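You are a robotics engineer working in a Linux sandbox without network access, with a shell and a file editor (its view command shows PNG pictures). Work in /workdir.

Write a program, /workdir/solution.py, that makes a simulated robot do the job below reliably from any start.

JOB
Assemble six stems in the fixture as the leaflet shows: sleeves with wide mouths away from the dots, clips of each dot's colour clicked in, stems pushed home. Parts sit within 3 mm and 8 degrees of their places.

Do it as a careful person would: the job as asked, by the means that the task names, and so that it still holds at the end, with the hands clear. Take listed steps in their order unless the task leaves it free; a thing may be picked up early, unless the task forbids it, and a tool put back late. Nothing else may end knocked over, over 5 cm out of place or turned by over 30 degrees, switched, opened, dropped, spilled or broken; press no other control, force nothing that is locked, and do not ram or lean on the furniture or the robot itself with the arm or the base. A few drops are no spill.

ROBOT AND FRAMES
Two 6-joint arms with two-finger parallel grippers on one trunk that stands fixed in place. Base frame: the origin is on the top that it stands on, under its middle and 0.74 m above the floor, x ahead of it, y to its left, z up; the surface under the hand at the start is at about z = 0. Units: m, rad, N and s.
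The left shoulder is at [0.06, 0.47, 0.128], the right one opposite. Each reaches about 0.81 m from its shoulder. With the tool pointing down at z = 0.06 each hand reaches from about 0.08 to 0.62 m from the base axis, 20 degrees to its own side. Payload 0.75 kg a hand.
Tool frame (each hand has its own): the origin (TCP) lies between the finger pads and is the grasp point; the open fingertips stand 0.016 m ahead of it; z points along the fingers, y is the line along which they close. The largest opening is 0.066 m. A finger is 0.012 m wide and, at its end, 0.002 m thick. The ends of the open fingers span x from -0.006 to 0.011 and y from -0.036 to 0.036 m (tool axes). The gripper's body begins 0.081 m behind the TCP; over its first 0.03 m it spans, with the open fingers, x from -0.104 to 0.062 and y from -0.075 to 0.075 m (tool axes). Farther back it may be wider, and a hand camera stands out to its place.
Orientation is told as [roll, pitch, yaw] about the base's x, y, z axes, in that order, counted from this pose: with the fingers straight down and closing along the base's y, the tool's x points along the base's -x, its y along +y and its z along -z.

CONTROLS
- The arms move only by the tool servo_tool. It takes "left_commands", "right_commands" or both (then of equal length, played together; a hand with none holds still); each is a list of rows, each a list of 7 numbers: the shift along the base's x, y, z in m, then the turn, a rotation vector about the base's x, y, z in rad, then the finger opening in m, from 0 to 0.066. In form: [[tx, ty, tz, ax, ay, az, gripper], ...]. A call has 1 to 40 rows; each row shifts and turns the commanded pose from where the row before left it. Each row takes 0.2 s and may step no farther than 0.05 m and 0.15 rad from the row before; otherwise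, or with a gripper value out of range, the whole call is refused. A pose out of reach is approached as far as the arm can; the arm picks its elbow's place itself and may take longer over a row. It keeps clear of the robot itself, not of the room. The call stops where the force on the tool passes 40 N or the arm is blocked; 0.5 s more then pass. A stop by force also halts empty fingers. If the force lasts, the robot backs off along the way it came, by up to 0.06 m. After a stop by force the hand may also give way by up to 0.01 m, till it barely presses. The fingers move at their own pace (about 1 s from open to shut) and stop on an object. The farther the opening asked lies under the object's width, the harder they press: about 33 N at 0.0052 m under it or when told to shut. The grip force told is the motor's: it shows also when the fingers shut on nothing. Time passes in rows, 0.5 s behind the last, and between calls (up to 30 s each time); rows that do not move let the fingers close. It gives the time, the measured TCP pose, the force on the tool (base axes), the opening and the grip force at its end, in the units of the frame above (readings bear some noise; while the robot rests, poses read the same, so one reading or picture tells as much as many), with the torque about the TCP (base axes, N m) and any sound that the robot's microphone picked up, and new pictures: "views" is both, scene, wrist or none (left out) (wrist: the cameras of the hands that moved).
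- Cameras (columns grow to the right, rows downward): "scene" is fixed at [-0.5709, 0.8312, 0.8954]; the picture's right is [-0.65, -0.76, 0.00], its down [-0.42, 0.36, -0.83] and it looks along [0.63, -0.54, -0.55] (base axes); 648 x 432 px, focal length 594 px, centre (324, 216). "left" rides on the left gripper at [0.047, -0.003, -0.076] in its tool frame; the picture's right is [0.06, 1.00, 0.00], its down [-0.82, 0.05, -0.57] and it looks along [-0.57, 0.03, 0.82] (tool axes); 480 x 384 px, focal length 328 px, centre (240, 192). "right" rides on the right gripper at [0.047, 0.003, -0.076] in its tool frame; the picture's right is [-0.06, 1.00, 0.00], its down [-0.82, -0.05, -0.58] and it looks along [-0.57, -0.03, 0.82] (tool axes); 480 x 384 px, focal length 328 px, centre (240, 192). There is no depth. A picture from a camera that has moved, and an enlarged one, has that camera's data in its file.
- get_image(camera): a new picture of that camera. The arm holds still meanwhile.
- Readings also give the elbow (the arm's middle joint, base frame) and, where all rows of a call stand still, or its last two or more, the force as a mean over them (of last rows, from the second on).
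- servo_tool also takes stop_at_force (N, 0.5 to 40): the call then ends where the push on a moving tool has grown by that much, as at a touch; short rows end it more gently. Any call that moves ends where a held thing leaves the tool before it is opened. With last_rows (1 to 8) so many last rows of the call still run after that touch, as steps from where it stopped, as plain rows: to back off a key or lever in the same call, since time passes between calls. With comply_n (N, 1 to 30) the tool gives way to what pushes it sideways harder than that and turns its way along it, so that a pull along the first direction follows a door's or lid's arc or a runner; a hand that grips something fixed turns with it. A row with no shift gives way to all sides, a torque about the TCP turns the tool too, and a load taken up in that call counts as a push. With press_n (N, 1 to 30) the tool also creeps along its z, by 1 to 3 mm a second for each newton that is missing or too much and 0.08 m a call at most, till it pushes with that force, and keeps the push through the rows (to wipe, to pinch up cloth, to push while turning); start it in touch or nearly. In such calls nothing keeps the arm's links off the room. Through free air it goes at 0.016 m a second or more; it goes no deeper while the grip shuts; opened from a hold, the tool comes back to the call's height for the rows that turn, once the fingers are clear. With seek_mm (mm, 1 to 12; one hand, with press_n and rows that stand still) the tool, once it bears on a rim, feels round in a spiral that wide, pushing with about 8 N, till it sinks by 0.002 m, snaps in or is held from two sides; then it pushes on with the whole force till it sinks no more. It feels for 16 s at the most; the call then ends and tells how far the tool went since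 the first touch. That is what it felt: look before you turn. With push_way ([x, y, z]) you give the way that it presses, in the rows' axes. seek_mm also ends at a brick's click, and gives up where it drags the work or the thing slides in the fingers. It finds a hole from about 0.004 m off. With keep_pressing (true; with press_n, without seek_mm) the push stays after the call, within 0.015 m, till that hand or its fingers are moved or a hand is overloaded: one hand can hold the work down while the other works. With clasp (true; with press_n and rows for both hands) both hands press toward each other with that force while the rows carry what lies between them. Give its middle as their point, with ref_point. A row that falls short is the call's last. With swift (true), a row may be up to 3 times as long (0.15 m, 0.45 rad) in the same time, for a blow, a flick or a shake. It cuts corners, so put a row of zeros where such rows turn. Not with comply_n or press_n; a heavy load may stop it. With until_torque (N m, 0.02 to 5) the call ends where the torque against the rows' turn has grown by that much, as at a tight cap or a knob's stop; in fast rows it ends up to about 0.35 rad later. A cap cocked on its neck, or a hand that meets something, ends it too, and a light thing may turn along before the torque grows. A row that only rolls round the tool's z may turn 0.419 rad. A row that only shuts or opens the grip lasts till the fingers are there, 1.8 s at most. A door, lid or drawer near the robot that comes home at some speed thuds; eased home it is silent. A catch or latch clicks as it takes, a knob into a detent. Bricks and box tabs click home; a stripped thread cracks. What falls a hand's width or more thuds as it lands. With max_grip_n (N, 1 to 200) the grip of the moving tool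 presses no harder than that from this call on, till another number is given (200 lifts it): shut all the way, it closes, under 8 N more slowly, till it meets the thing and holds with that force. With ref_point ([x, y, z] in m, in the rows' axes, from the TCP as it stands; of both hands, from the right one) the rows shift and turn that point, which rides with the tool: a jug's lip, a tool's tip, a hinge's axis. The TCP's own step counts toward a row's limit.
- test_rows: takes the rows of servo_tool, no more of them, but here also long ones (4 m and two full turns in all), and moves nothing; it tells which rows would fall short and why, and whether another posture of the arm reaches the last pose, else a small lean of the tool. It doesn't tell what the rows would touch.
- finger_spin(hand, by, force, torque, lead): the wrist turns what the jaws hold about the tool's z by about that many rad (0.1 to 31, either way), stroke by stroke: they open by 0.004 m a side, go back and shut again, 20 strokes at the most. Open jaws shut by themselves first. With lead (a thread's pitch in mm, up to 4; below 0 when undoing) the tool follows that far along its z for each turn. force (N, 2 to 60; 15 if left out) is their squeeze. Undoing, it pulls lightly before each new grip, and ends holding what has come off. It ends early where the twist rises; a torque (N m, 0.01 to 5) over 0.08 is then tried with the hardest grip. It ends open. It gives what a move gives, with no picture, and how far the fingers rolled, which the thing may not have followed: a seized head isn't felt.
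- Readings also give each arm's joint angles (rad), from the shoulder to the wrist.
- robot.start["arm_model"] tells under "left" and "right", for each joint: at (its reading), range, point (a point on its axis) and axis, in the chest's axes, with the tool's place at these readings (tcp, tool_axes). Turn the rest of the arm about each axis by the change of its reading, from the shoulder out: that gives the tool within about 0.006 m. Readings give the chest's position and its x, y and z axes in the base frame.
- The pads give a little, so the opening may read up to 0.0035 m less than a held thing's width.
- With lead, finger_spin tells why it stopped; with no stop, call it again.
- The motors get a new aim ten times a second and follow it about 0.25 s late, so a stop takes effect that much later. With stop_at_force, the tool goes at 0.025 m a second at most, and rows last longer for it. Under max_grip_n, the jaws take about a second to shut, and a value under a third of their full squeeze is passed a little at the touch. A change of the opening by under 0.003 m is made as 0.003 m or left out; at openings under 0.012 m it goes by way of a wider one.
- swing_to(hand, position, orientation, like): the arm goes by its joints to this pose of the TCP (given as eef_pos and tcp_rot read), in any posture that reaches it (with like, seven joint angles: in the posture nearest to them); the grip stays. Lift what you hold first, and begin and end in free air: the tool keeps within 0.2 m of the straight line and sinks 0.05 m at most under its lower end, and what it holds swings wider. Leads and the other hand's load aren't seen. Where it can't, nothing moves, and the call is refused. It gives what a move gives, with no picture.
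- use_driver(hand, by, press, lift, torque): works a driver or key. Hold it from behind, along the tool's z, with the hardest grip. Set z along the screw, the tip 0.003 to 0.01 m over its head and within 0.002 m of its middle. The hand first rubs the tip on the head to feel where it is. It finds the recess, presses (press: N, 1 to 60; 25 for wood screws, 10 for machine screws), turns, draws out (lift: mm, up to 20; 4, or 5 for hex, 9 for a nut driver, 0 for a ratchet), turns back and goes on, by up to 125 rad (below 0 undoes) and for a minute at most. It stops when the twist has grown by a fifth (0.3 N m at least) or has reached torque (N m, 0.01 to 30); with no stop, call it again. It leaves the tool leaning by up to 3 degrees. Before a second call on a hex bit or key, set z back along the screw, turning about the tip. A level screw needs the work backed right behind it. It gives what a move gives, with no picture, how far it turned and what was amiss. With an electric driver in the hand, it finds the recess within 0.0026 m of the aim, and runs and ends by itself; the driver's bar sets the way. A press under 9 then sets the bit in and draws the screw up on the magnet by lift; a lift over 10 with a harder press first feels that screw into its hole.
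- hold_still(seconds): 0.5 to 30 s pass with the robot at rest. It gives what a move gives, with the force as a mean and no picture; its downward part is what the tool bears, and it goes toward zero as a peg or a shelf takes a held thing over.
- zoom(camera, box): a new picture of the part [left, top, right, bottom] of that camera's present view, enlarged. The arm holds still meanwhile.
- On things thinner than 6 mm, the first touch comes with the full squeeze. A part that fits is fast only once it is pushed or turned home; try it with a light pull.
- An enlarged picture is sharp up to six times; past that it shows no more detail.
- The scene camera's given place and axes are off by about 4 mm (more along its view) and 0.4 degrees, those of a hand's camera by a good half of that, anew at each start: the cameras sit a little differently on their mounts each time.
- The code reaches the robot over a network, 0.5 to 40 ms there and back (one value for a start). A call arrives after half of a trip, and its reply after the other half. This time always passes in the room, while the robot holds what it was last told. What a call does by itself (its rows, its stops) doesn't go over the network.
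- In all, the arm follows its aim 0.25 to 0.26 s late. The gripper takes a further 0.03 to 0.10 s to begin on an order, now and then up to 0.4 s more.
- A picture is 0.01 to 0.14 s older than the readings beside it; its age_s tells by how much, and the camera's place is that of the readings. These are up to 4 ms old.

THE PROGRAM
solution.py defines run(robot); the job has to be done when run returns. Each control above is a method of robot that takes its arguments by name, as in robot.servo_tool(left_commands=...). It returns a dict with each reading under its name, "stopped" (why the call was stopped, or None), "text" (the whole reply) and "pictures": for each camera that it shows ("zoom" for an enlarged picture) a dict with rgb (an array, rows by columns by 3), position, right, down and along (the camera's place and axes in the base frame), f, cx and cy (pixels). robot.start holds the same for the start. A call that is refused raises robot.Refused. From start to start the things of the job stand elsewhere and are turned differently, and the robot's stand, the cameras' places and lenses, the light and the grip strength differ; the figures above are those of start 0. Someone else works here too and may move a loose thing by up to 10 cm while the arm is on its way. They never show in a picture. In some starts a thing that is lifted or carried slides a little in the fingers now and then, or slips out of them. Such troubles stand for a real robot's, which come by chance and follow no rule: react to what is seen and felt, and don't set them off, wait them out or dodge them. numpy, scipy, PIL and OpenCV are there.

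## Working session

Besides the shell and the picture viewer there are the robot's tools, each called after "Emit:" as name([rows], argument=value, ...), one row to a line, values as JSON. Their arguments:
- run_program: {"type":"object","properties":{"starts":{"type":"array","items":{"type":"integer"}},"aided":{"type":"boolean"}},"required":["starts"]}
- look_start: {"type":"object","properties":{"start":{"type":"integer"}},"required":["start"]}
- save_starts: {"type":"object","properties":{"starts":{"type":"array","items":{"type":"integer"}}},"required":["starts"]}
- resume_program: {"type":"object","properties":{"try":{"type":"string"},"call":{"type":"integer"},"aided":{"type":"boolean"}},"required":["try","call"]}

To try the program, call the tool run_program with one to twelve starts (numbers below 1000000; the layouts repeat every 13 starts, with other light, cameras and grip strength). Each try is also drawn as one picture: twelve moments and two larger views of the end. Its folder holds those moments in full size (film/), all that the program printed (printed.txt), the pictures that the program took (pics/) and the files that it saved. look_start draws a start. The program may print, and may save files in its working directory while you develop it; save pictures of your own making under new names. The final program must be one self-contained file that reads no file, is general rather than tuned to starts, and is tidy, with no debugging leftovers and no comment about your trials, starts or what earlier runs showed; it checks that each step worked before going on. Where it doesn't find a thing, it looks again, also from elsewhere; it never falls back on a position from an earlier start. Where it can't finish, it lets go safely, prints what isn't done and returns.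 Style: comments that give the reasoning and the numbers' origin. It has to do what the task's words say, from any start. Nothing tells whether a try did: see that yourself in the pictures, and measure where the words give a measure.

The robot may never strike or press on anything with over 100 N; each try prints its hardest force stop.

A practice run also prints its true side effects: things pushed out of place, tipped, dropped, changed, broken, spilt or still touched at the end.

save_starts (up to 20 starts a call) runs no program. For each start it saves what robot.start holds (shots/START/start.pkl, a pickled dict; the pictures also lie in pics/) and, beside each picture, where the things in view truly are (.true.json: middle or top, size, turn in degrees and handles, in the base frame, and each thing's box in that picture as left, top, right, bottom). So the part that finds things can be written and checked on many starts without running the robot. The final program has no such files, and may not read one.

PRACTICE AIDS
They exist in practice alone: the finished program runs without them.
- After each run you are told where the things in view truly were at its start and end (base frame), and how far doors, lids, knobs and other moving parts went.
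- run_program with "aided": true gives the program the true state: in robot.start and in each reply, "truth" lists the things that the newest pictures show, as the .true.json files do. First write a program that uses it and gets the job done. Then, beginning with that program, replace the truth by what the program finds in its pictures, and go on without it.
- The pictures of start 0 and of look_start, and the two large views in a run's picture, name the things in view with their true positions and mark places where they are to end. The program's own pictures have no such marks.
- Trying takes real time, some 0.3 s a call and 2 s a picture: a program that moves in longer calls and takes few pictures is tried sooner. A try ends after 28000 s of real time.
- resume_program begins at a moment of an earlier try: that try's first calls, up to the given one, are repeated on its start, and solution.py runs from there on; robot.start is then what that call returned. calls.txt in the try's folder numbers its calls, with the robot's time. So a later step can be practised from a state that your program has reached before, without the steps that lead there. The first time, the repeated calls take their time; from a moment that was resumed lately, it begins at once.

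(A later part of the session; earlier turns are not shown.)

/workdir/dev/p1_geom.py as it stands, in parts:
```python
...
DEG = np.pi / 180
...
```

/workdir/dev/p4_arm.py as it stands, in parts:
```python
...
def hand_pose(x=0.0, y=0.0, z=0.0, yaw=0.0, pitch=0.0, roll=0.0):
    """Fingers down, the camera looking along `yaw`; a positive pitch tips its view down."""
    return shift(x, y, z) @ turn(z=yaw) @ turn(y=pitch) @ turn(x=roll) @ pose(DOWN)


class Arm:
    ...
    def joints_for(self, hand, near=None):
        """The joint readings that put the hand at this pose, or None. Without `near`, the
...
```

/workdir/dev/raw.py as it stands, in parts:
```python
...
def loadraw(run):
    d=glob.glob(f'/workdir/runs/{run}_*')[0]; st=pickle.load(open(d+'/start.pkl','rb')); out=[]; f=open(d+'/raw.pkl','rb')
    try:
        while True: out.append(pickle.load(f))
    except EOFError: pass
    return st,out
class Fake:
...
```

View /workdir/tmp/leaf.png

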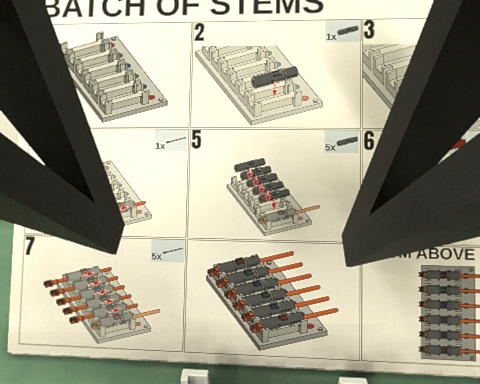

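```bash
cd /workdir && python3 tmp/lay.py | grep -v "^[0-9]" | cut -c1-330
```

```text
    [('red', [0.255, -0.164], -93.0), ('blu', [0.251, -0.24], -93.0), ('gre', [0.247, -0.316], -93.0), ('blu', [0.249, -0.278], -93.0)] 328.4 328.4 593.5
    [('red', [0.242, -0.184], -92.0), ('blu', [0.239, -0.26], -92.0), ('gre', [0.236, -0.335], -92.0), ('blu', [0.237, -0.297], -92.0)] 328.4 328.4 593.5
    [('cli', [0.207, -0.294], -91.0)] 328.4 328.4 593.5
    [('cli', [0.147, -0.288], -70.0)] 328.4 328.4 458.7
    [('red', [0.183, -0.178], -93.0), ('gre', [0.175, -0.329], -93.0), ('blu', [0.177, -0.291], -93.0), ('red', [0.181, -0.216], -93.0)] 328.4 328.4 499.2
    [('red', [0.187, -0.164], -100.0), ('blu', [0.173, -0.239], -100.0), ('gre', [0.16, -0.314], -100.0), ('blu', [0.167, -0.276], -100.0)] 328.4 328.4 521.4
    [('cli', [0.215, -0.249], -88.0)] 328.4 328.4 593.5
    [('red', [0.211, -0.205], -96.0), ('blu', [0.203, -0.281], -96.0), ('gre', [0.194, -0.357], -96.0), ('blu', [0.198, -0.319], -96.0)] 328.4 328.4 546.6
    [('cli', [0.211, -0.293], -87.0)] 328.4 328.4 593.5
    [('cli', [0.25, -0.268], -93.0)] 328.4 328.4 593.5
    [('cli', [0.171, -0.3], -80.0)] 328.4 328.4 453.1
    [('red', [0.201, -0.223], -89.0), ('blu', [0.202, -0.299], -89.0), ('red', [0.201, -0.261], -89.0), ('cli', [0.202, -0.318], -89.0)] 328.4 328.4 543.5
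    [('cli', [0.146, -0.231], -73.0)] 328.4 328.4 593.5
```

View /workdir/tmp/a.png

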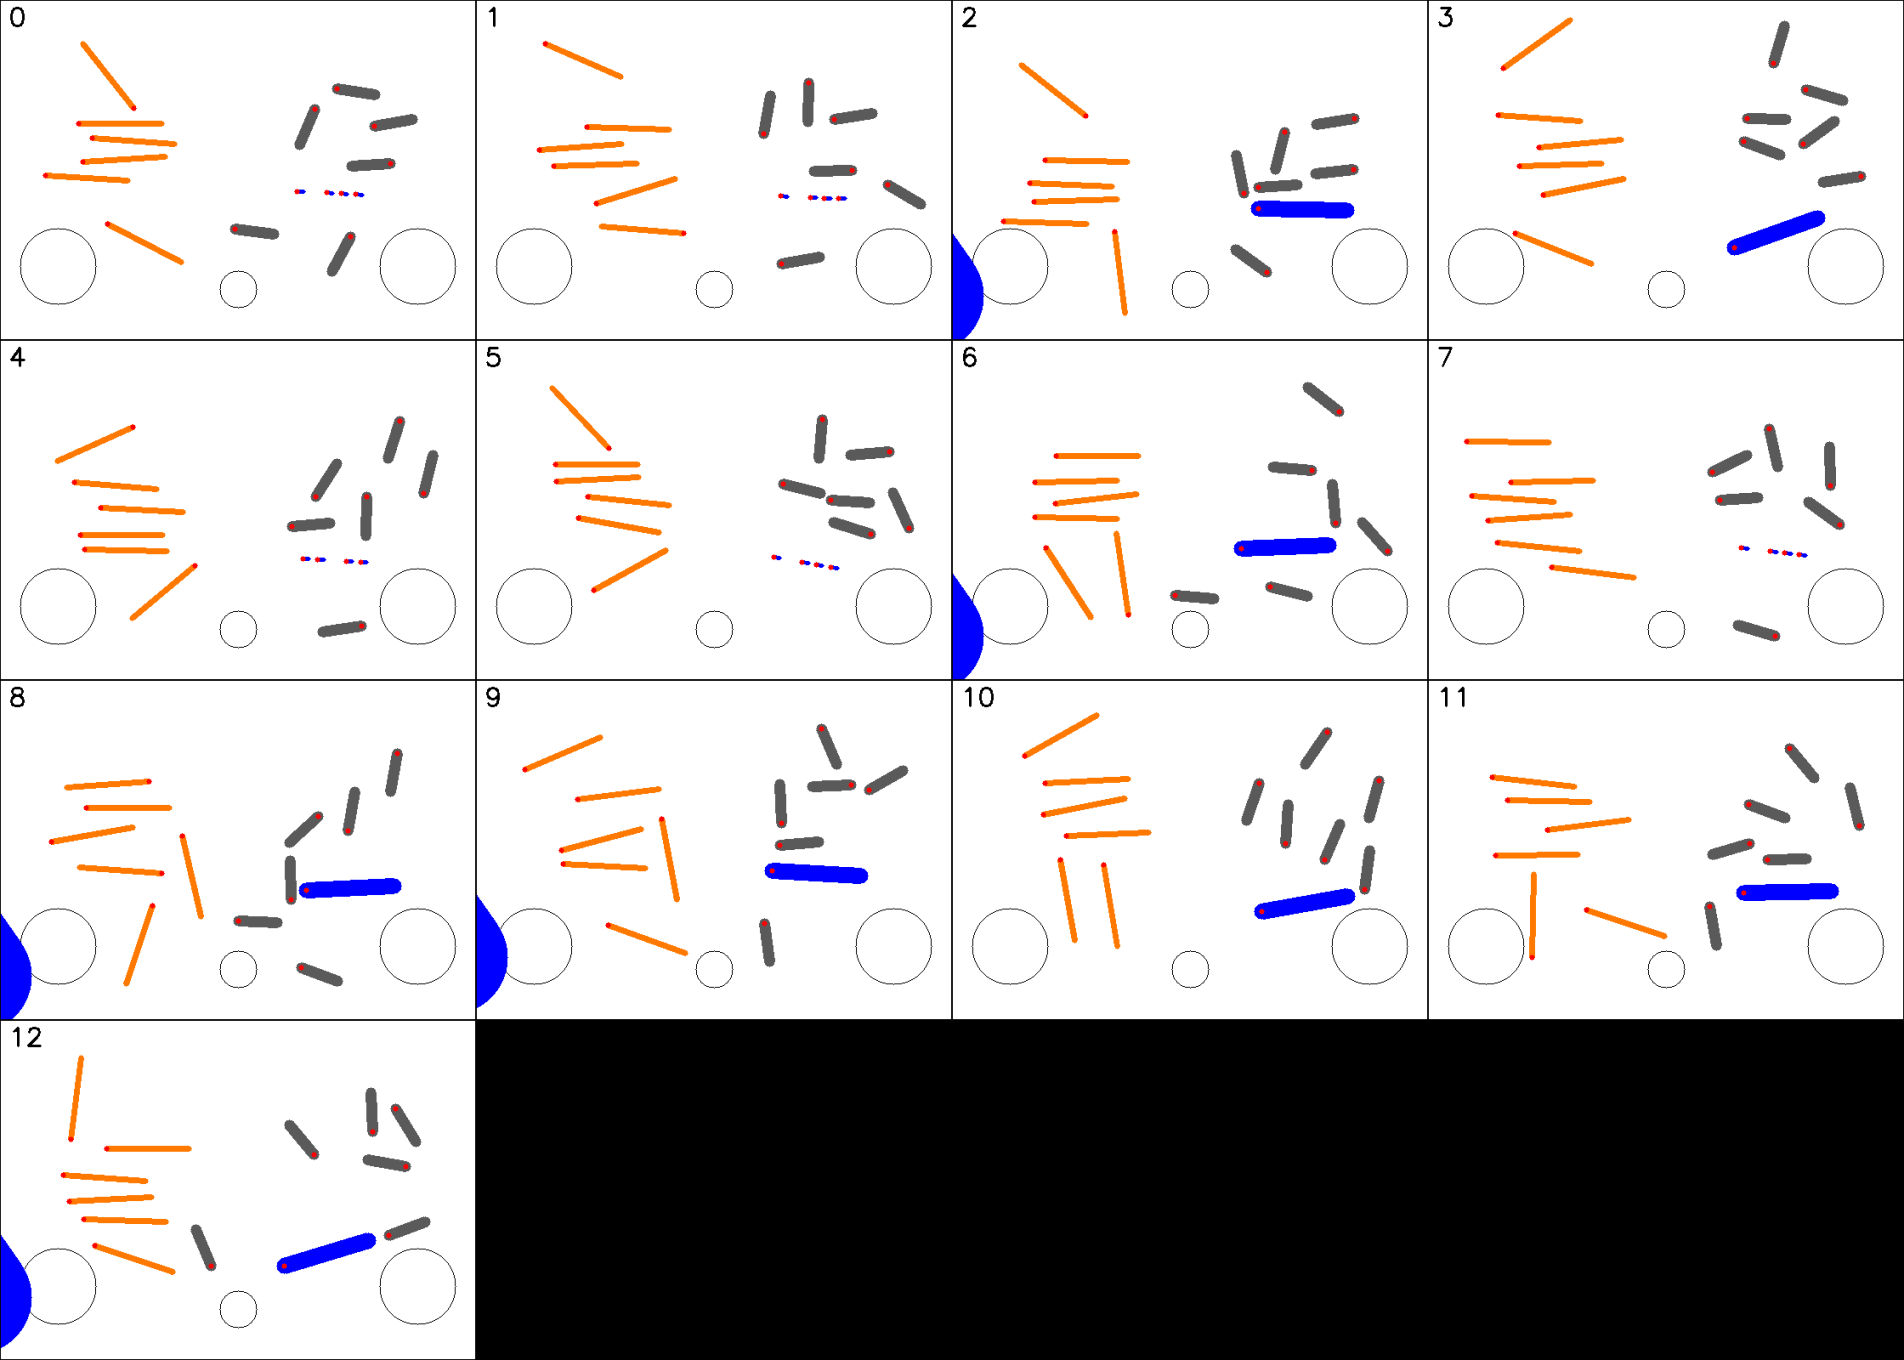

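```bash
cd /workdir && cat > tmp/g.py <<'E'
import sys; sys.path.insert(0,'dev')
from raw import *
import time
np.set_printoptions(precision=2)
st,out=loadraw('015')
for h in('left','right'):
    a=Arm(Fake(st),h); print(a.pivots,a.axes,a.limits,a.home_q,a.home,sep='\n')
    print(st['arm_model'][h]['at'],st[h+'_elbow'])
import glob
for run in sorted(glob.glob('runs/0*')):
    try: st,out=loadraw(run[5:8])
    except Exception as e: continue
    b=[(r['right_elbow'][1],n) for n,k,r in out if 'right_commands' in k]
    print(run, min(b) if b else '')
    for n,k,r in out:
        for key in r:
            if 'leant' in key or 'leant' in str(r[key]): print('  ',n,key,r[key],r['right_elbow'],r['right_joint angles'],r['right_eef_pos'])
a=Arm(Fake(st),'right'); t=time.time()
for i in range(20): q=a.joints_for(hand_pose(300,-100,50,1.5))
print((time.time()-t)/20); t=time.time()
for i in range(20): a.joints_for(hand_pose(330,-100,50,1.5),q)
print((time.time()-t)/20)
for p in (0,-10,-20,-30):
  print(p,[ (r, None if (q:=a.joints_for(hand_pose(60+r,-470,10,0,p*DEG))) is None else round(q[2],2)) for r in range(500,720,20)])
print([ (r, None if (q:=a.joints_for(hand_pose(60+r,-470,100,0))) is None else q[1:3].round(2).tolist()) for r in range(100,620,40)])
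print([ (r, None if (q:=a.joints_for(hand_pose(60+r,-470,10,0))) is None else q[1:3].round(2).tolist()) for r in range(100,620,40)])
E
python3 tmp/g.py; grep -n "leant" runs/*/log.txt | cut -c1-300 | head
```

```text
[[ 60.  470.1  79.8]
 [ 60.  470.1 127.8]
 [104.6 469.8 430.4]
 [301.7 468.6 464.5]
 [400.2 468.  481.5]
 [398.  468.3 376.8]]
[[ 0.    0.   -1.  ]
 [ 0.01  1.    0.  ]
 [ 0.01  1.    0.  ]
 [-0.99  0.01 -0.17]
 [ 0.01  1.    0.  ]
 [ 0.02 -0.    1.  ]]
[[-3.05  3.05]
 [-1.82  1.22]
 [ 0.03  3.11]
 [-3.05  3.05]
 [-1.83  2.2 ]
 [-3.05  3.05]]
[ 0.01 -0.05  1.45 -0.    1.76  0.  ]
[[ -1.     0.    -0.02 396.1 ]
 [  0.     1.     0.   468.5 ]
 [  0.02   0.    -1.   281.8 ]
 [  0.     0.     0.     1.  ]]
[0.00611, -0.04957, 0.0, 1.44897, -0.00209, 1.76296, 0.00314] [0.058, 0.4709, 0.434]
[[  60.  -469.9   79.8]
 [  60.  -469.9  127.8]
 [  -1.9 -494.7  426.3]
 [ 179.7 -421.9  467.6]
 [ 270.5 -385.5  488.3]
 [ 268.8 -386.1  383.6]]
[[ 0.    0.    1.  ]
 [-0.37  0.93  0.  ]
 [-0.37  0.93  0.  ]
 [ 0.91  0.36  0.21]
 [-0.37  0.93  0.  ]
 [-0.02 -0.01 -1.  ]]
[[-3.05  3.05]
 [-1.82  1.22]
 [ 0.03  3.11]
 [-3.05  3.05]
 [-1.83  2.2 ]
 [-3.05  3.05]]
[ 0.38 -0.42  1.78  0.    1.8   0.38]
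[[  -1.     -0.     -0.02  267.3 ]
 [  -0.      1.     -0.01 -386.6 ]
 [   0.02   -0.01   -1.    288.6 ]
 [   0.      0.      0.      1.  ]]
[0.38118, -0.41591, 0.0, 1.77849, 0.00087, 1.79629, 0.38013] [0.1172, -0.2851, 0.365]
runs/011_start7 (-0.2711, 58)
runs/012_start7 (-0.398, 21)
runs/013_start7 (-0.447, 52)
runs/014_start7 (-0.287, 87)
runs/015_start7 (-0.5211, 82)
   82 the right upper arm leant on something, up to 29 N  [0.022, -0.5211, 0.4272] [0.932, -0.405, 0.0, 2.032, 0.103, 1.463, -0.602] [0.1908, -0.2602, 0.2123]
   83 the right upper arm leant on something, up to 30 N  [0.022, -0.5211, 0.4272] [0.932, -0.405, 0.0, 2.032, 0.103, 1.463, -0.602] [0.1907, -0.2604, 0.212]
   84 the right upper arm leant on something, up to 17 N  [0.022, -0.5211, 0.4272] [0.932, -0.405, 0.0, 2.033, 0.103, 1.463, -0.602] [0.1906, -0.2605, 0.2117]
   86 the right upper arm leant on something, up to 19 N  [0.022, -0.5211, 0.4272] [0.932, -0.405, 0.0, 2.033, 0.103, 1.463, -0.602] [0.1905, -0.2606, 0.2116]
   87 the right upper arm leant on something, up to 18 N  [0.022, -0.5211, 0.4272] [0.932, -0.405, 0.0, 2.035, 0.103, 1.464, -0.602] [0.1904, -0.2607, 0.2114]
   88 the right upper arm leant on something, up to 15 N  [0.022, -0.5211, 0.4272] [0.932, -0.405, 0.0, 2.035, 0.103, 1.464, -0.602] [0.1904, -0.2607, 0.2114]
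   89 the right upper arm leant on something, up to 15 N  [0.022, -0.5211, 0.4272] [0.932, -0.405, 0.0, 2.035, 0.103, 1.464, -0.602] [0.1904, -0.2608, 0.2113]
   90 the right upper arm leant on something, up to 15 N  [0.022, -0.5211, 0.4272] [0.932, -0.405, 0.0, 2.035, 0.103, 1.464, -0.602] [0.1903, -0.2608, 0.2112]
   91 the right upper arm leant on something, up to 15 N  [0.022, -0.5211, 0.4272] [0.932, -0.405, 0.0, 2.035, 0.103, 1.464, -0.602] [0.1902, -0.2608, 0.2111]
   92 the right upper arm leant on something, up to 15 N  [0.022, -0.5211, 0.4272] [0.932, -0.405, 0.0, 2.035, 0.103, 1.464, -0.602] [0.1901, -0.2608, 0.2111]
   93 the right upper arm leant on something, up to 15 N  [0.022, -0.5211, 0.4272] [0.932, -0.405, 0.0, 2.035, 0.103, 1.464, -0.602] [0.1901, -0.2609, 0.211]
   94 the right upper arm leant on something, up to 17 N  [0.022, -0.5211, 0.4272] [0.932, -0.405, 0.0, 2.037, 0.103, 1.464, -0.602] [0.1901, -0.2609, 0.211]
   95 the right upper arm leant on something, up to 15 N  [0.022, -0.5211, 0.4272] [0.93, -0.405, 0.0, 2.037, 0.103, 1.464, -0.602] [0.1901, -0.261, 0.2109]
   96 the right upper arm leant on something, up to 15 N  [0.022, -0.5211, 0.4272] [0.932, -0.405, 0.0, 2.037, 0.103, 1.464, -0.602] [0.19, -0.261, 0.2108]
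   97 the right upper arm leant on something, up to 14 N  [0.022, -0.5211, 0.4272] [0.932, -0.405, 0.0, 2.037, 0.103, 1.464, -0.602] [0.1899, -0.261, 0.2107]
   98 the right upper arm leant on something, up to 15 N  [0.022, -0.5211, 0.4272] [0.932, -0.405, 0.0, 2.037, 0.103, 1.464, -0.602] [0.1899, -0.2611, 0.2107]
   99 the right upper arm leant on something, up to 15 N  [0.022, -0.5211, 0.4272] [0.932, -0.405, 0.0, 2.037, 0.103, 1.464, -0.602] [0.1899, -0.2611, 0.2106]
   100 the right upper arm leant on something, up to 15 N  [0.022, -0.5211, 0.4272] [0.932, -0.405, 0.0, 2.037, 0.103, 1.464, -0.602] [0.1898, -0.2613, 0.2104]
   101 the right upper arm leant on something, up to 14 N  [0.022, -0.5211, 0.4272] [0.93, -0.405, 0.0, 2.037, 0.103, 1.464, -0.602] [0.1898, -0.2614, 0.2104]
   102 the right upper arm leant on something, up to 13 N  [0.022, -0.5211, 0.4272] [0.932, -0.405, 0.0, 2.037, 0.103, 1.464, -0.602] [0.1898, -0.2614, 0.2104]
   103 the right upper arm leant on something, up to 14 N  [0.022, -0.5211, 0.4272] [0.932, -0.405, 0.0, 2.039, 0.103, 1.464, -0.602] [0.1897, -0.2614, 0.2103]
   104 the right upper arm leant on something, up to 14 N  [0.022, -0.5211, 0.4272] [0.932, -0.405, 0.0, 2.039, 0.103, 1.464, -0.602] [0.1897, -0.2614, 0.2103]
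   105 the right upper arm leant on something, up to 14 N  [0.022, -0.5211, 0.4272] [0.932, -0.405, 0.0, 2.039, 0.103, 1.464, -0.602] [0.1897, -0.2615, 0.2103]
   106 the right upper arm leant on something, up to 14 N  [0.022, -0.5211, 0.4272] [0.93, -0.405, 0.0, 2.039, 0.103, 1.464, -0.602] [0.1897, -0.2615, 0.2102]
   107 the right upper arm leant on something, up to 14 N  [0.022, -0.5211, 0.4272] [0.93, -0.405, 0.0, 2.039, 0.103, 1.464, -0.602] [0.1898, -0.2616, 0.2102]
   108 the right upper arm leant on something, up to 13 N  [0.022, -0.5211, 0.4272] [0.93, -0.407, 0.0, 2.039, 0.103, 1.464, -0.604] [0.1898, -0.2616, 0.2102]
   109 the right upper arm leant on something, up to 12 N  [0.022, -0.5211, 0.4272] [0.93, -0.407, 0.0, 2.039, 0.103, 1.464, -0.604] [0.1898, -0.2616, 0.2102]
   110 the right upper arm leant on something, up to 15 N  [0.022, -0.5211, 0.4272] [0.93, -0.405, 0.0, 2.039, 0.103, 1.464, -0.604] [0.1897, -0.2616, 0.2101]
   111 the right upper arm leant on something, up to 16 N  [0.022, -0.5211, 0.4272] [0.93, -0.405, 0.0, 2.039, 0.103, 1.464, -0.604] [0.1897, -0.2616, 0.2101]
   112 the right upper arm leant on something, up to 16 N  [0.022, -0.5211, 0.4272] [0.93, -0.405, 0.0, 2.039, 0.103, 1.464, -0.604] [0.1897, -0.2617, 0.2101]
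   113 the right upper arm leant on something, up to 13 N  [0.022, -0.5211, 0.4272] [0.93, -0.405, 0.0, 2.039, 0.103, 1.464, -0.604] [0.1897, -0.2617, 0.2101]
   114 the right upper arm leant on something, up to 14 N  [0.022, -0.5211, 0.4272] [0.93, -0.407, 0.0, 2.039, 0.103, 1.464, -0.604] [0.1897, -0.2617, 0.2101]
   115 the right upper arm leant on something, up to 14 N  [0.022, -0.5211, 0.4272] [0.93, -0.407, 0.0, 2.039, 0.103, 1.464, -0.604] [0.1897, -0.2618, 0.2101]
   116 the right upper arm leant on something, up to 14 N  [0.022, -0.5211, 0.4272] [0.93, -0.407, 0.0, 2.039, 0.103, 1.464, -0.604] [0.1897, -0.2618, 0.2101]
   117 the right upper arm leant on something, up to 16 N  [0.022, -0.5211, 0.4272] [0.93, -0.405, 0.0, 2.039, 0.103, 1.464, -0.604] [0.1897, -0.2618, 0.21]
   118 the right upper arm leant on something, up to 15 N  [0.022, -0.5211, 0.4272] [0.93, -0.405, 0.0, 2.039, 0.103, 1.464, -0.604] [0.1897, -0.2618, 0.21]
   119 the right upper arm leant on something, up to 13 N  [0.022, -0.5211, 0.4272] [0.93, -0.405, 0.0, 2.039, 0.103, 1.464, -0.604] [0.1897, -0.2618, 0.21]
   120 the right upper arm leant on something, up to 13 N  [0.022, -0.5211, 0.4272] [0.93, -0.405, 0.0, 2.039, 0.103, 1.464, -0.604] [0.1897, -0.2618, 0.21]
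   121 the right upper arm leant on something, up to 14 N  [0.022, -0.5211, 0.4272] [0.93, -0.405, 0.0, 2.039, 0.101, 1.464, -0.604] [0.1897, -0.2618, 0.21]
   122 the right upper arm leant on something, up to 15 N  [0.022, -0.5211, 0.4272] [0.93, -0.405, 0.0, 2.039, 0.101, 1.464, -0.604] [0.1897, -0.2618, 0.21]
   123 the right upper arm leant on something, up to 14 N  [0.022, -0.5211, 0.4272] [0.93, -0.405, 0.0, 2.039, 0.101, 1.464, -0.604] [0.1897, -0.2618, 0.21]
   124 the right upper arm leant on something, up to 13 N  [0.022, -0.5211, 0.4272] [0.93, -0.405, 0.0, 2.039, 0.101, 1.464, -0.604] [0.1897, -0.2618, 0.21]
   125 the right upper arm leant on something, up to 13 N  [0.022, -0.5211, 0.4272] [0.93, -0.405, 0.0, 2.039, 0.101, 1.464, -0.604] [0.1897, -0.2618, 0.21]
   126 the right upper arm leant on something, up to 13 N  [0.022, -0.5211, 0.4272] [0.93, -0.405, 0.0, 2.039, 0.101, 1.464, -0.604] [0.1897, -0.2618, 0.21]
   127 the right upper arm leant on something, up to 16 N  [0.022, -0.5211, 0.4272] [0.93, -0.405, 0.0, 2.039, 0.101, 1.464, -0.604] [0.1898, -0.2619, 0.2099]
   128 the right upper arm leant on something, up to 16 N  [0.022, -0.5211, 0.4272] [0.93, -0.405, 0.0, 2.039, 0.101, 1.464, -0.604] [0.1898, -0.2619, 0.2099]
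   129 the right upper arm leant on something, up to 13 N  [0.022, -0.5211, 0.4272] [0.93, -0.407, 0.0, 2.039, 0.101, 1.464, -0.604] [0.1898, -0.2619, 0.2099]
   130 the right upper arm leant on something, up to 13 N  [0.022, -0.5211, 0.4272] [0.93, -0.405, 0.0, 2.039, 0.101, 1.464, -0.604] [0.1898, -0.2619, 0.2099]
   131 the right upper arm leant on something, up to 14 N  [0.022, -0.5211, 0.4272] [0.93, -0.405, 0.0, 2.039, 0.101, 1.464, -0.604] [0.1898, -0.2619, 0.2098]
   132 the right upper arm leant on something, up to 13 N  [0.022, -0.5211, 0.4272] [0.93, -0.405, 0.0, 2.039, 0.101, 1.464, -0.604] [0.1898, -0.2619, 0.2098]
   133 the right upper arm leant on something, up to 16 N  [0.022, -0.5211, 0.4272] [0.93, -0.405, 0.0, 2.039, 0.101, 1.464, -0.604] [0.1898, -0.2619, 0.2098]
   134 the right upper arm leant on something, up to 15 N  [0.022, -0.5211, 0.4272] [0.93, -0.405, 0.0, 2.039, 0.101, 1.464, -0.604] [0.1899, -0.2619, 0.2098]
   135 the right upper arm leant on something, up to 13 N  [0.022, -0.5211, 0.4272] [0.93, -0.407, 0.0, 2.039, 0.101, 1.464, -0.604] [0.1899, -0.2619, 0.2098]
   136 the right upper arm leant on something, up to 13 N  [0.022, -0.5211, 0.4272] [0.93, -0.407, 0.0, 2.039, 0.101, 1.464, -0.604] [0.1899, -0.2619, 0.2098]
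   137 the right upper arm leant on something, up to 13 N  [0.022, -0.5211, 0.4272] [0.93, -0.407, 0.0, 2.039, 0.101, 1.464, -0.604] [0.1899, -0.2619, 0.2098]
   138 the right upper arm leant on something, up to 13 N  [0.022, -0.5211, 0.4272] [0.93, -0.407, 0.0, 2.039, 0.101, 1.464, -0.604] [0.1899, -0.2619, 0.2098]
   139 the right upper arm leant on something, up to 14 N  [0.022, -0.5211, 0.4272] [0.93, -0.405, 0.0, 2.039, 0.101, 1.464, -0.604] [0.1898, -0.2619, 0.2098]
   140 the right upper arm leant on something, up to 13 N  [0.022, -0.5211, 0.4272] [0.93, -0.405, 0.0, 2.039, 0.101, 1.464, -0.604] [0.1898, -0.2619, 0.2098]
   141 the right upper arm leant on something, up to 13 N  [0.022, -0.5211, 0.4272] [0.93, -0.405, 0.0, 2.039, 0.101, 1.464, -0.604] [0.1898, -0.2619, 0.2098]
   142 the right upper arm leant on something, up to 13 N  [0.022, -0.5211, 0.4272] [0.93, -0.405, 0.0, 2.039, 0.101, 1.464, -0.604] [0.1898, -0.2619, 0.2098]
   143 the right upper arm leant on something, up to 13 N  [0.022, -0.5211, 0.4272] [0.93, -0.405, 0.0, 2.039, 0.101, 1.464, -0.604] [0.1898, -0.2619, 0.2098]
   144 the right upper arm leant on something, up to 13 N  [0.022, -0.5211, 0.4272] [0.93, -0.405, 0.0, 2.039, 0.101, 1.464, -0.604] [0.1898, -0.2619, 0.2098]
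   145 the right upper arm leant on something, up to 26 N  [0.022, -0.5211, 0.4272] [0.93, -0.405, 0.0, 2.039, 0.101, 1.464, -0.604] [0.1899, -0.2619, 0.2098]
runs/016_start7 (-0.4481, 102)
runs/017_start7 (-0.4492, 102)
runs/018_start7 
runs/019_start7 
runs/020_start7 
runs/021_start7 
0.0016842722892761231
0.001051938533782959
0 [(500, np.float64(1.32)), (520, np.float64(1.19)), (540, np.float64(1.04)), (560, np.float64(0.86)), (580, np.float64(0.62)), (600, None), (620, None), (640, None), (660, None), (680, None), (700, None)]
-10 [(500, np.float64(1.53)), (520, np.float64(1.42)), (540, np.float64(1.3)), (560, np.float64(1.17)), (580, np.float64(1.02)), (600, np.float64(0.84)), (620, np.float64(0.59)), (640, None), (660, None), (680, None), (700, None)]
-20 [(500, np.float64(1.72)), (520, np.float64(1.62)), (540, np.float64(1.52)), (560, np.float64(1.41)), (580, np.float64(1.29)), (600, np.float64(1.16)), (620, np.float64(1.01)), (640, np.float64(0.82)), (660, np.float64(0.55)), (680, None), (700, None)]
-30 [(500, np.float64(1.89)), (520, np.float64(1.8)), (540, np.float64(1.71)), (560, np.float64(1.61)), (580, np.float64(1.5)), (600, np.float64(1.39)), (620, np.float64(1.27)), (640, np.float64(1.14)), (660, np.float64(0.98)), (680, np.float64(0.78)), (700, np.float64(0.48))]
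[(100, [-0.87, 2.61]), (140, [-0.69, 2.54]), (180, [-0.52, 2.44]), (220, [-0.37, 2.33]), (260, [-0.23, 2.21]), (300, [-0.11, 2.08]), (340, [0.02, 1.93]), (380, [0.14, 1.77]), (420, [0.27, 1.59]), (460, [0.4, 1.39]), (500, [0.54, 1.15]), (540, [0.73, 0.83]), (580, None)]
[(100, [-0.67, 2.86]), (140, [-0.47, 2.76]), (180, [-0.31, 2.64]), (220, [-0.17, 2.51]), (260, [-0.05, 2.37]), (300, [0.06, 2.23]), (340, [0.17, 2.08]), (380, [0.28, 1.91]), (420, [0.39, 1.74]), (460, [0.5, 1.54]), (500, [0.63, 1.32]), (540, [0.78, 1.04]), (580, [1.0, 0.62])]
runs/015_start7/log.txt:2:[82 90s]   r 8 [  -3.7 -248.8   56.4] g0  -> [ 190.8 -260.2  212.3] F [3.8, 6.9, 2.7] w10.3 {'the right upper arm leant on something, up to 29 N': '', 'text': ['the right upper arm leant on something, up to 29 N']}
runs/015_start7/log.txt:3:[83 91s]   l 1 [0. 0. 0.] g26  -> [317.6 328.1 235. ] F [0.0, -0.6, 0.9] w26.0 {'the right upper arm leant on something, up to 30 N': '', 'text': ['the right upper arm leant on something, up to 30 N']}
runs/015_start7/log.txt:4:[84 94s]   l 14 [  68.  -266.3 -123.5] g26  -> [383.6  68.3 105.2] F [-8.3, 9.0, -2.5] w26.0 {'the right upper arm leant on something, up to 17 N': '', 'text': ['the right upper arm leant on something, up to 17 N']}
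runs/015_start7/log.txt:6:[86 96s]   l 4 [  0.1 -53.1 -32.3] g26  -> [382.9  13.7  71.9] F [-9.0, 12.8, -1.1] w26.0 {'the right upper arm leant on something, up to 19 N': '', 'text': ['the right upper arm leant on something, up to 19 N']}
runs/015_start7/log.txt:7:[87 97s]   l 2 [  4.2   5.5 -11.4] g26  -> [386.   14.8  62.3] F [3.7, -4.3, 2.6] w26.0 {'the right upper arm leant on something, up to 18 N': '', 'text': ['the right upper arm leant on something, up to 18 N']}
runs/015_start7/log.txt:8:[88 98s]   l 1 [-1.8  0.8  0. ] g26  -> [384.5  15.7  61.8] F [1.0, -2.1, 0.5] w26.0 {'the right upper arm leant on something, up to 15 N': '', 'text': ['the right upper arm leant on something, up to 15 N']}
runs/015_start7/log.txt:9:[89 99s]   l 3 [  0.6  -0.2 -24.9] g26  -> [385.1  16.2  41.5] F [1.6, -1.6, 1.9] w26.0 {'the right upper arm leant on something, up to 15 N': '', 'text': ['the right upper arm leant on something, up to 15 N']}
runs/015_start7/log.txt:10:[90 100s]   l 2 [-1.4 -3.9 -1.3] g26  -> [384.7  16.9  35.3] F [-4.6, 6.6, 1.5] w26.0 {'the right upper arm leant on something, up to 15 N': '', 'text': ['the right upper arm leant on something, up to 15 N']}
runs/015_start7/log.txt:11:[91 100s]   l 2 [ 1.1 -3.4 15.9] g26  -> [386.   16.   38.8] F [-3.3, 4.1, -3.7] w26.0 {'the right upper arm leant on something, up to 15 N': '', 'text': ['the right upper arm leant on something, up to 15 N']}
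runs/015_start7/log.txt:12:[92 101s]   l 1 [-1.5 -0.8  0.1] g26  -> [386.9  13.7  39.2] F [4.3, -6.1, -1.5] w26.0 {'the right upper arm leant on something, up to 15 N': '', 'text': ['the right upper arm leant on something, up to 15 N']}
```

```bash
cd /workdir && grep -v "match\|^\[[0-9]* [0-9]*s\]   [lr]" runs/020_start7/log.txt | cut -c1-220 | tail -42; ls runs/020_start7 runs/021_start7; cat runs/021_start7/printed.txt | tail -5
```

```text
[162 153s] hand -130 (-131.9,-0.5,-7.0|0.2,-19.9,-0.3)
[163 153s] [([0.196, 0.02, 0.04], -90.0, 0)] [([0.195, 0.001, 0.043], -90.0, 0)]
[164 154s] hand -115 (-114.6,-0.3,-7.5|-0.5,-19.8,0.0)
[165 154s] [([0.196, 0.003, 0.04], -90.0, 0)] [([0.195, 0.001, 0.043], -90.0, 0)]
[166 155s] hand -105 (-104.0,1.0,-7.0|0.4,-20.3,0.0)
[167 155s] [([0.195, -0.007, 0.04], -90.0, 0)] [([0.195, 0.001, 0.043], -90.0, 0)]
[168 156s] hand -100 (-101.0,-0.7,-7.7|0.0,-19.7,-0.1)
[169 156s] [([0.195, -0.01, 0.04], -90.0, 0)] [([0.195, 0.001, 0.043], -90.0, 0)]
[170 157s] hand -96 (-96.5,-0.3,-7.4|-0.1,-19.9,0.0)
[171 157s] [([0.195, -0.015, 0.04], -90.0, 0)] [([0.195, 0.001, 0.043], -90.0, 0)]
[172 158s] hand -93 (-92.6,-0.2,-6.6|-0.3,-20.0,0.3)
[173 158s] [([0.195, -0.019, 0.04], -90.0, 0)] [([0.195, 0.001, 0.043], -90.0, 0)]
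[174 159s] hand -90 (-90.7,-0.3,-7.6|-0.1,-20.0,-0.1)
[175 159s] [([0.195, -0.021, 0.04], -90.0, 0)] [([0.195, 0.001, 0.043], -90.0, 0)]
[176 160s] hand -87 (-87.8,-0.8,-7.1|-0.1,-19.8,0.0)
[177 160s] [([0.195, -0.024, 0.04], -90.0, 0)] [([0.195, 0.001, 0.043], -90.0, 0)]
[178 161s] hand -84 (-84.7,0.7,-7.0|-0.1,-19.8,0.0)
[179 161s] [([0.196, -0.027, 0.04], -90.0, 0)] [([0.195, 0.001, 0.043], -90.0, 0)]
[180 162s] hand -81 (-80.3,0.9,-7.6|0.2,-20.0,-0.1)
[181 162s] [([0.195, -0.031, 0.04], -90.0, 0)] [([0.195, 0.001, 0.043], -90.0, 0)]
[182 163s] hand -78 (-80.0,0.1,-8.2|0.1,-19.6,0.1)
[183 163s] [([0.195, -0.031, 0.04], -90.0, 0)] [([0.195, 0.001, 0.043], -90.0, 0)]
[184 164s] hand -75 (-79.9,-1.3,-9.7|-0.4,-19.0,-0.3)
[185 164s] [([0.195, -0.031, 0.044], -90.0, 3)] [([0.195, 0.001, 0.043], -90.0, 0)]
[186 164s] hand 3 (-79.8,-0.9,-9.8|-0.4,-19.0,-0.3)
[187 164s] [([0.195, -0.031, 0.044], -90.0, 3)] [([0.195, 0.001, 0.043], -90.0, 0)]
[188 165s] hand 6 (-79.7,-0.8,-9.9|-0.4,-19.0,-0.4)
[189 165s] [([0.195, -0.031, 0.044], -90.0, 3)] [([0.195, 0.001, 0.043], -90.0, 0)]
[190 166s] hand 9 (-79.7,1.0,-9.7|-0.3,-19.2,-0.0)
[191 166s] [([0.195, -0.031, 0.044], -90.0, 3)] [([0.195, 0.001, 0.043], -90.0, 0)]
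[192 166s] hand 12 (-79.6,2.7,-9.9|-0.2,-19.2,0.1)
[193 166s] [([0.195, -0.031, 0.044], -90.0, 3)] [([0.195, 0.001, 0.043], -90.0, 0)]
[194 167s] hand 15 (-79.5,3.6,-10.4|0.2,-19.2,-0.1)
[195 167s] [([0.195, -0.031, 0.044], -90.0, 3)] [([0.195, 0.001, 0.043], -90.0, 0)]
[196 168s] hand 18 (-79.9,5.4,-10.5|0.1,-19.2,-0.2)
[197 168s] [([0.195, -0.031, 0.046], -90.0, 4)] [([0.195, 0.002, 0.044], -90.0, 1)]
[198 169s] hand 21 (-79.6,5.8,-10.4|0.2,-19.3,-0.3)
[199 169s] [([0.195, -0.031, 0.047], -90.0, 5)] [([0.195, 0.001, 0.044], -90.0, 2)]
[200 170s] hand 24 (-79.6,6.2,-10.6|0.4,-19.3,-0.3)
[201 170s] [([0.195, -0.031, 0.046], -90.0, 4)] [([0.195, 0.001, 0.044], -90.0, 2)]
[202 171s] hand (-99.2,8.0,-18.3|-1.2,-15.6,0.5)
[207 175s] stem (34.4,0.4,-1.1|0.6,0.3,0.3) [([0.196, -0.031, 0.04], -90.0, 0)] [([0.195, 0.002, 0.043], -90.0, 0)]
runs/020_start7:
calls.txt
film
film.png
log.txt
o
pics
printed.txt
raw.pkl
s0.png
s1.png
s100.png
s105.png
s115.png
s130.png
s145.png
s3.png
s75.png
s78.png
s81.png
s84.png
s87.png
s90.png
s93.png
s96.png
solution.py
start.pkl

runs/021_start7:
calls.txt
film
film.png
log.txt
o
pics
printed.txt
raw.pkl
s0.png
s1.png
s2.png
s3.png
solution.py
start.pkl
```

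```bash
cd /workdir && grep -v "match" runs/021_start7/log.txt | cut -c1-130 | tail -75 | awk 'NR%3==1{a=$0;next} NR%3==2{b=$0;next} {print a; print "      " b " " $0}' | cut -c1-200 | head -60
```

```text
[227 191s]   l 1 [ 0.1 -2.6  0.1] g0  -> [193.9  73.5  55.7] F [-3.0, 7.3, -0.2] w16.4 
      [227 191s] hand -70 (-69.8,0.4,-5.7|-0.1,-11.4,0.0) [228 191s] [([0.196, -0.031, 0.043], -89.0, 1, [0.036, 0.05])] [([0.196, 0.002, 0.044], -90.0, 12, [0.028, 0.06])]
[229 192s]   l 2 [-1.3  1.   6.3] g0  -> [194.1  73.6  56.2] F [3.8, -6.0, -0.7] w16.4 
      [229 192s] hand -68 (-69.7,0.6,-5.2|0.1,-12.0,0.1) [230 192s] [([0.197, -0.031, 0.044], -89.0, 0, [0.037, 0.051])] [([0.196, 0.001, 0.044], -90.0, 12, [0.028, 0.06])]
[231 192s]   l 1 [-0.9 -4.4  2.3] g0  -> [194.2  73.5  56.1] F [1.4, -0.5, -2.9] w16.4 
      [231 192s] hand 3 (-69.5,0.7,-5.2|0.2,-12.0,0.0) [232 192s] [([0.197, -0.031, 0.044], -89.0, 0, [0.037, 0.051])] [([0.197, 0.001, 0.044], -90.0, 12, [0.028, 0.06])]
[233 193s]   l 1 [-0.9 -4.4  2.3] g0  -> [194.4  73.5  56. ] F [3.6, 4.2, -0.2] w16.4 
      [233 193s] hand 6 (-69.5,0.9,-5.3|0.3,-12.1,0.0) [234 193s] [([0.197, -0.031, 0.044], -90.0, 0, [0.037, 0.051])] [([0.197, 0.001, 0.044], -90.0, 12, [0.028, 0.06])]
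[235 194s]   l 1 [-0.9 -4.4  2.3] g0  -> [194.5  73.5  55.7] F [2.9, 7.3, -0.1] w16.4 
      [235 194s] hand 9 (-69.5,1.0,-5.6|0.4,-12.2,-0.0) [236 194s] [([0.196, -0.031, 0.044], -90.0, 0, [0.037, 0.051])] [([0.197, 0.001, 0.044], -90.0, 12, [0.028, 0.06])]
[237 195s]   l 1 [-0.9 -4.4  2.3] g0  -> [194.6  73.5  55.5] F [2.1, 12.5, -0.3] w16.4 
      [237 195s] hand 12 (-69.4,1.1,-5.8|0.4,-12.3,-0.1) [238 195s] [([0.196, -0.031, 0.044], -90.0, 1, [0.037, 0.051])] [([0.197, 0.001, 0.044], -90.0, 12, [0.028, 0.06])]
[239 195s]   l 1 [-0.9 -4.4  2.3] g0  -> [194.7  72.9  55.4] F [1.6, 14.8, 3.0] w16.6 
      [239 195s] hand 15 (-68.7,1.2,-6.0|0.4,-12.6,-0.0) [240 195s] [([0.196, -0.032, 0.044], -90.0, 0, [0.037, 0.051])] [([0.197, 0.001, 0.044], -90.0, 12, [0.028, 0.06])]
[241 196s]   l 1 [-0.9 -4.4  2.3] g0  -> [194.8  71.9  55.7] F [1.1, 19.3, 1.1] w16.6 
      [241 196s] hand 18 (-67.6,1.2,-5.7|0.5,-12.9,0.3) [242 196s] [([0.196, -0.032, 0.043], -90.0, 0, [0.037, 0.05])] [([0.197, 0.001, 0.044], -90.0, 12, [0.028, 0.06])]
[243 197s]   l 1 [-0.9 -4.4  2.3] g0  -> [195.   68.9  56.5] F [-0.2, 24.1, 0.4] w16.6 
      [243 197s] hand 21 (-64.3,1.4,-4.9|0.6,-13.7,0.2) [244 197s] [([0.196, -0.032, 0.044], -90.0, 0, [0.037, 0.05])] [([0.197, 0.001, 0.044], -90.0, 12, [0.028, 0.06])]
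[245 198s]   l 5 [  6.3  30.8 -16.5] g0  -> [192.4  72.2  56.6] F [0.5, -1.5, -2.0] w16.4 
      [245 198s] hand (-68.0,-1.2,-4.8|0.1,-12.7,0.1) [246 200s]   l 8 [ 1.4 39.5  6.3] g0  -> [191.6 108.2  65.6] F [1.9, -7.6, -1.6] w16.4 
[247 202s]   l 4 [  0.4 -13.1 -12.6] g0  -> [194.2 100.6  57.3] F [-2.3, 7.1, 0.2] w16.4 
      [247 202s] hand -95 (-97.0,0.8,-4.0|-0.1,-11.7,0.1) [248 202s] [([0.195, 0.001, 0.042], -90.0, 2, [0.033, 0.051])] [([0.194, 0.001, 0.044], -90.0, 50, [0.023, 0.065])]
[249 203s]   l 2 [ -0.8 -11.8   0.5] g0  -> [193.5  89.5  57.2] F [-2.9, 6.7, 0.0] w16.4 
      [249 203s] hand -85 (-85.8,0.1,-4.1|-0.0,-11.6,0.2) [250 203s] [([0.194, -0.01, 0.042], -90.0, 1, [0.034, 0.051])] [([0.194, 0.001, 0.044], -90.0, 50, [0.023, 0.065])]
[251 204s]   l 2 [-0.  -7.6  0.6] g0  -> [193.9  82.   58. ] F [-2.1, 7.8, -1.4] w16.4 
      [251 204s] hand -78 (-78.1,0.5,-3.3|0.1,-12.1,0.4) [252 204s] [([0.195, -0.018, 0.044], -90.0, 1, [0.036, 0.052])] [([0.194, 0.001, 0.044], -90.0, 50, [0.023, 0.065])]
[253 204s]   l 1 [-0.4 -5.1 -0.2] g0  -> [193.2  77.1  56.9] F [-3.1, 7.0, -0.3] w16.4 
      [253 204s] hand -73 (-73.2,-0.3,-4.5|-0.1,-12.1,0.1) [254 204s] [([0.194, -0.023, 0.043], -90.0, 1, [0.035, 0.051])] [([0.194, 0.001, 0.044], -90.0, 50, [0.023, 0.065])]
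[255 206s]   l 2 [ 0.7 -3.   0.9] g0  -> [193.8  74.5  57.5] F [-2.0, 7.8, -0.3] w16.4 
      [255 206s] hand -70 (-70.6,0.4,-3.8|0.2,-12.0,-0.4) [256 206s] [([0.194, -0.025, 0.043], -91.0, 1, [0.035, 0.051])] [([0.194, 0.001, 0.044], -90.0, 50, [0.023, 0.065])]
[257 206s]   l 2 [-0.7 -2.8  0.4] g0  -> [193.7  72.   58. ] F [-1.6, 7.4, -0.1] w16.4 
      [257 206s] hand -68 (-68.1,0.2,-3.4|-0.0,-11.9,-0.2) [258 206s] [([0.194, -0.028, 0.044], -91.0, 1, [0.036, 0.052])] [([0.194, 0.001, 0.044], -90.0, 50, [0.023, 0.065])]
[259 207s]   l 1 [-0.9 -4.4  2.3] g0  -> [193.2  68.5  59.7] F [0.1, 6.0, 2.3] w16.4 
      [259 207s] hand 3 (-64.5,-0.3,-1.7|0.1,-12.4,-0.1) [260 207s] [([0.194, -0.031, 0.046], -91.0, 1, [0.039, 0.054])] [([0.194, 0.001, 0.044], -90.0, 50, [0.023, 0.066])]
[261 208s]   l 1 [-0.9 -4.4  2.3] g0  -> [193.4  68.5  59.2] F [-1.7, 11.1, 2.1] w16.4 
      [261 208s] hand 6 (-64.5,-0.1,-2.2|0.0,-12.3,0.2) [262 208s] [([0.194, -0.031, 0.046], -90.0, 1, [0.038, 0.053])] [([0.194, 0.001, 0.044], -90.0, 50, [0.023, 0.065])]
[263 209s]   l 1 [-0.9 -4.4  2.3] g0  -> [193.3  68.7  59. ] F [-1.5, 15.6, 4.6] w16.4 
      [263 209s] hand 9 (-64.7,-0.2,-2.4|0.0,-12.3,0.2) [264 209s] [([0.194, -0.031, 0.046], -90.0, 1, [0.038, 0.053])] [([0.194, 0.001, 0.044], -90.0, 50, [0.023, 0.065])]
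[265 209s]   l 1 [-0.9 -4.4  2.3] g0  -> [193.4  68.6  58.9] F [-1.7, 17.7, 3.7] w16.4 
      [265 209s] hand 12 (-64.6,-0.1,-2.5|0.0,-12.3,0.2) [266 209s] [([0.195, -0.032, 0.046], -90.0, 1, [0.039, 0.053])] [([0.194, 0.001, 0.044], -90.0, 50, [0.023, 0.065])]
[267 210s]   l 1 [-0.9 -4.4  2.3] g0  -> [193.4  68.6  58.8] F [-1.6, 22.4, 4.6] w16.4 
      [267 210s] hand 15 (-64.6,-0.1,-2.6|0.1,-12.3,0.2) [268 210s] [([0.195, -0.032, 0.046], -90.0, 1, [0.039, 0.053])] [([0.194, 0.001, 0.044], -90.0, 50, [0.023, 0.065])]
[269 211s]   l 1 [-0.9 -4.4  2.3] g0  -> [193.9  67.2  58.6] F [-2.2, 23.8, 3.4] w16.6 
      [269 211s] hand 18 (-63.0,0.4,-2.8|0.2,-12.7,0.0) [270 211s] [([0.195, -0.032, 0.046], -90.0, 1, [0.04, 0.052])] [([0.194, 0.001, 0.044], -90.0, 50, [0.023, 0.065])]
[271 212s]   l 1 [-0.9 -4.4  2.3] g0  -> [194.   65.6  58.5] F [-2.9, 29.7, 4.1] w16.4 
      [271 212s] hand 21 (-61.3,0.4,-2.9|0.2,-13.1,0.0) [272 212s] [([0.195, -0.032, 0.046], -90.0, 1, [0.039, 0.053])] [([0.194, 0.001, 0.044], -90.0, 49, [0.023, 0.065])]
[273 213s]   l 5 [  6.6  30.7 -16.3] g0  -> [193.5  68.2  57.7] F [-0.6, 2.0, 0.2] w16.4 
      [273 213s] hand (-64.2,0.0,-3.7|0.2,-12.3,-0.1) [274 214s]   l 1 [0. 0. 0.] g28  -> [193.6  68.6  57.6] F [-0.1, 2.2, -0.5] w28.3 
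[275 215s]   l 2 [ 1.9 -6.  46.9] g28  -> [194.3  64.7  95.5] F [0.2, 1.3, -3.5] w28.3 
      [276 216s]   l 1 [0. 0. 0.] g66  -> [193.7  63.9  97. ] F [0.2, 0.3, -3.8] w65.9  [278 216s] [([0.194, -0.028, 0.041], -90.0, 10, [0.033, 0.049])] [([0.194, 0.001, 0.044], -90.0, 50, [0.023, 0.0
```

View /workdir/runs/021_start7/film.png

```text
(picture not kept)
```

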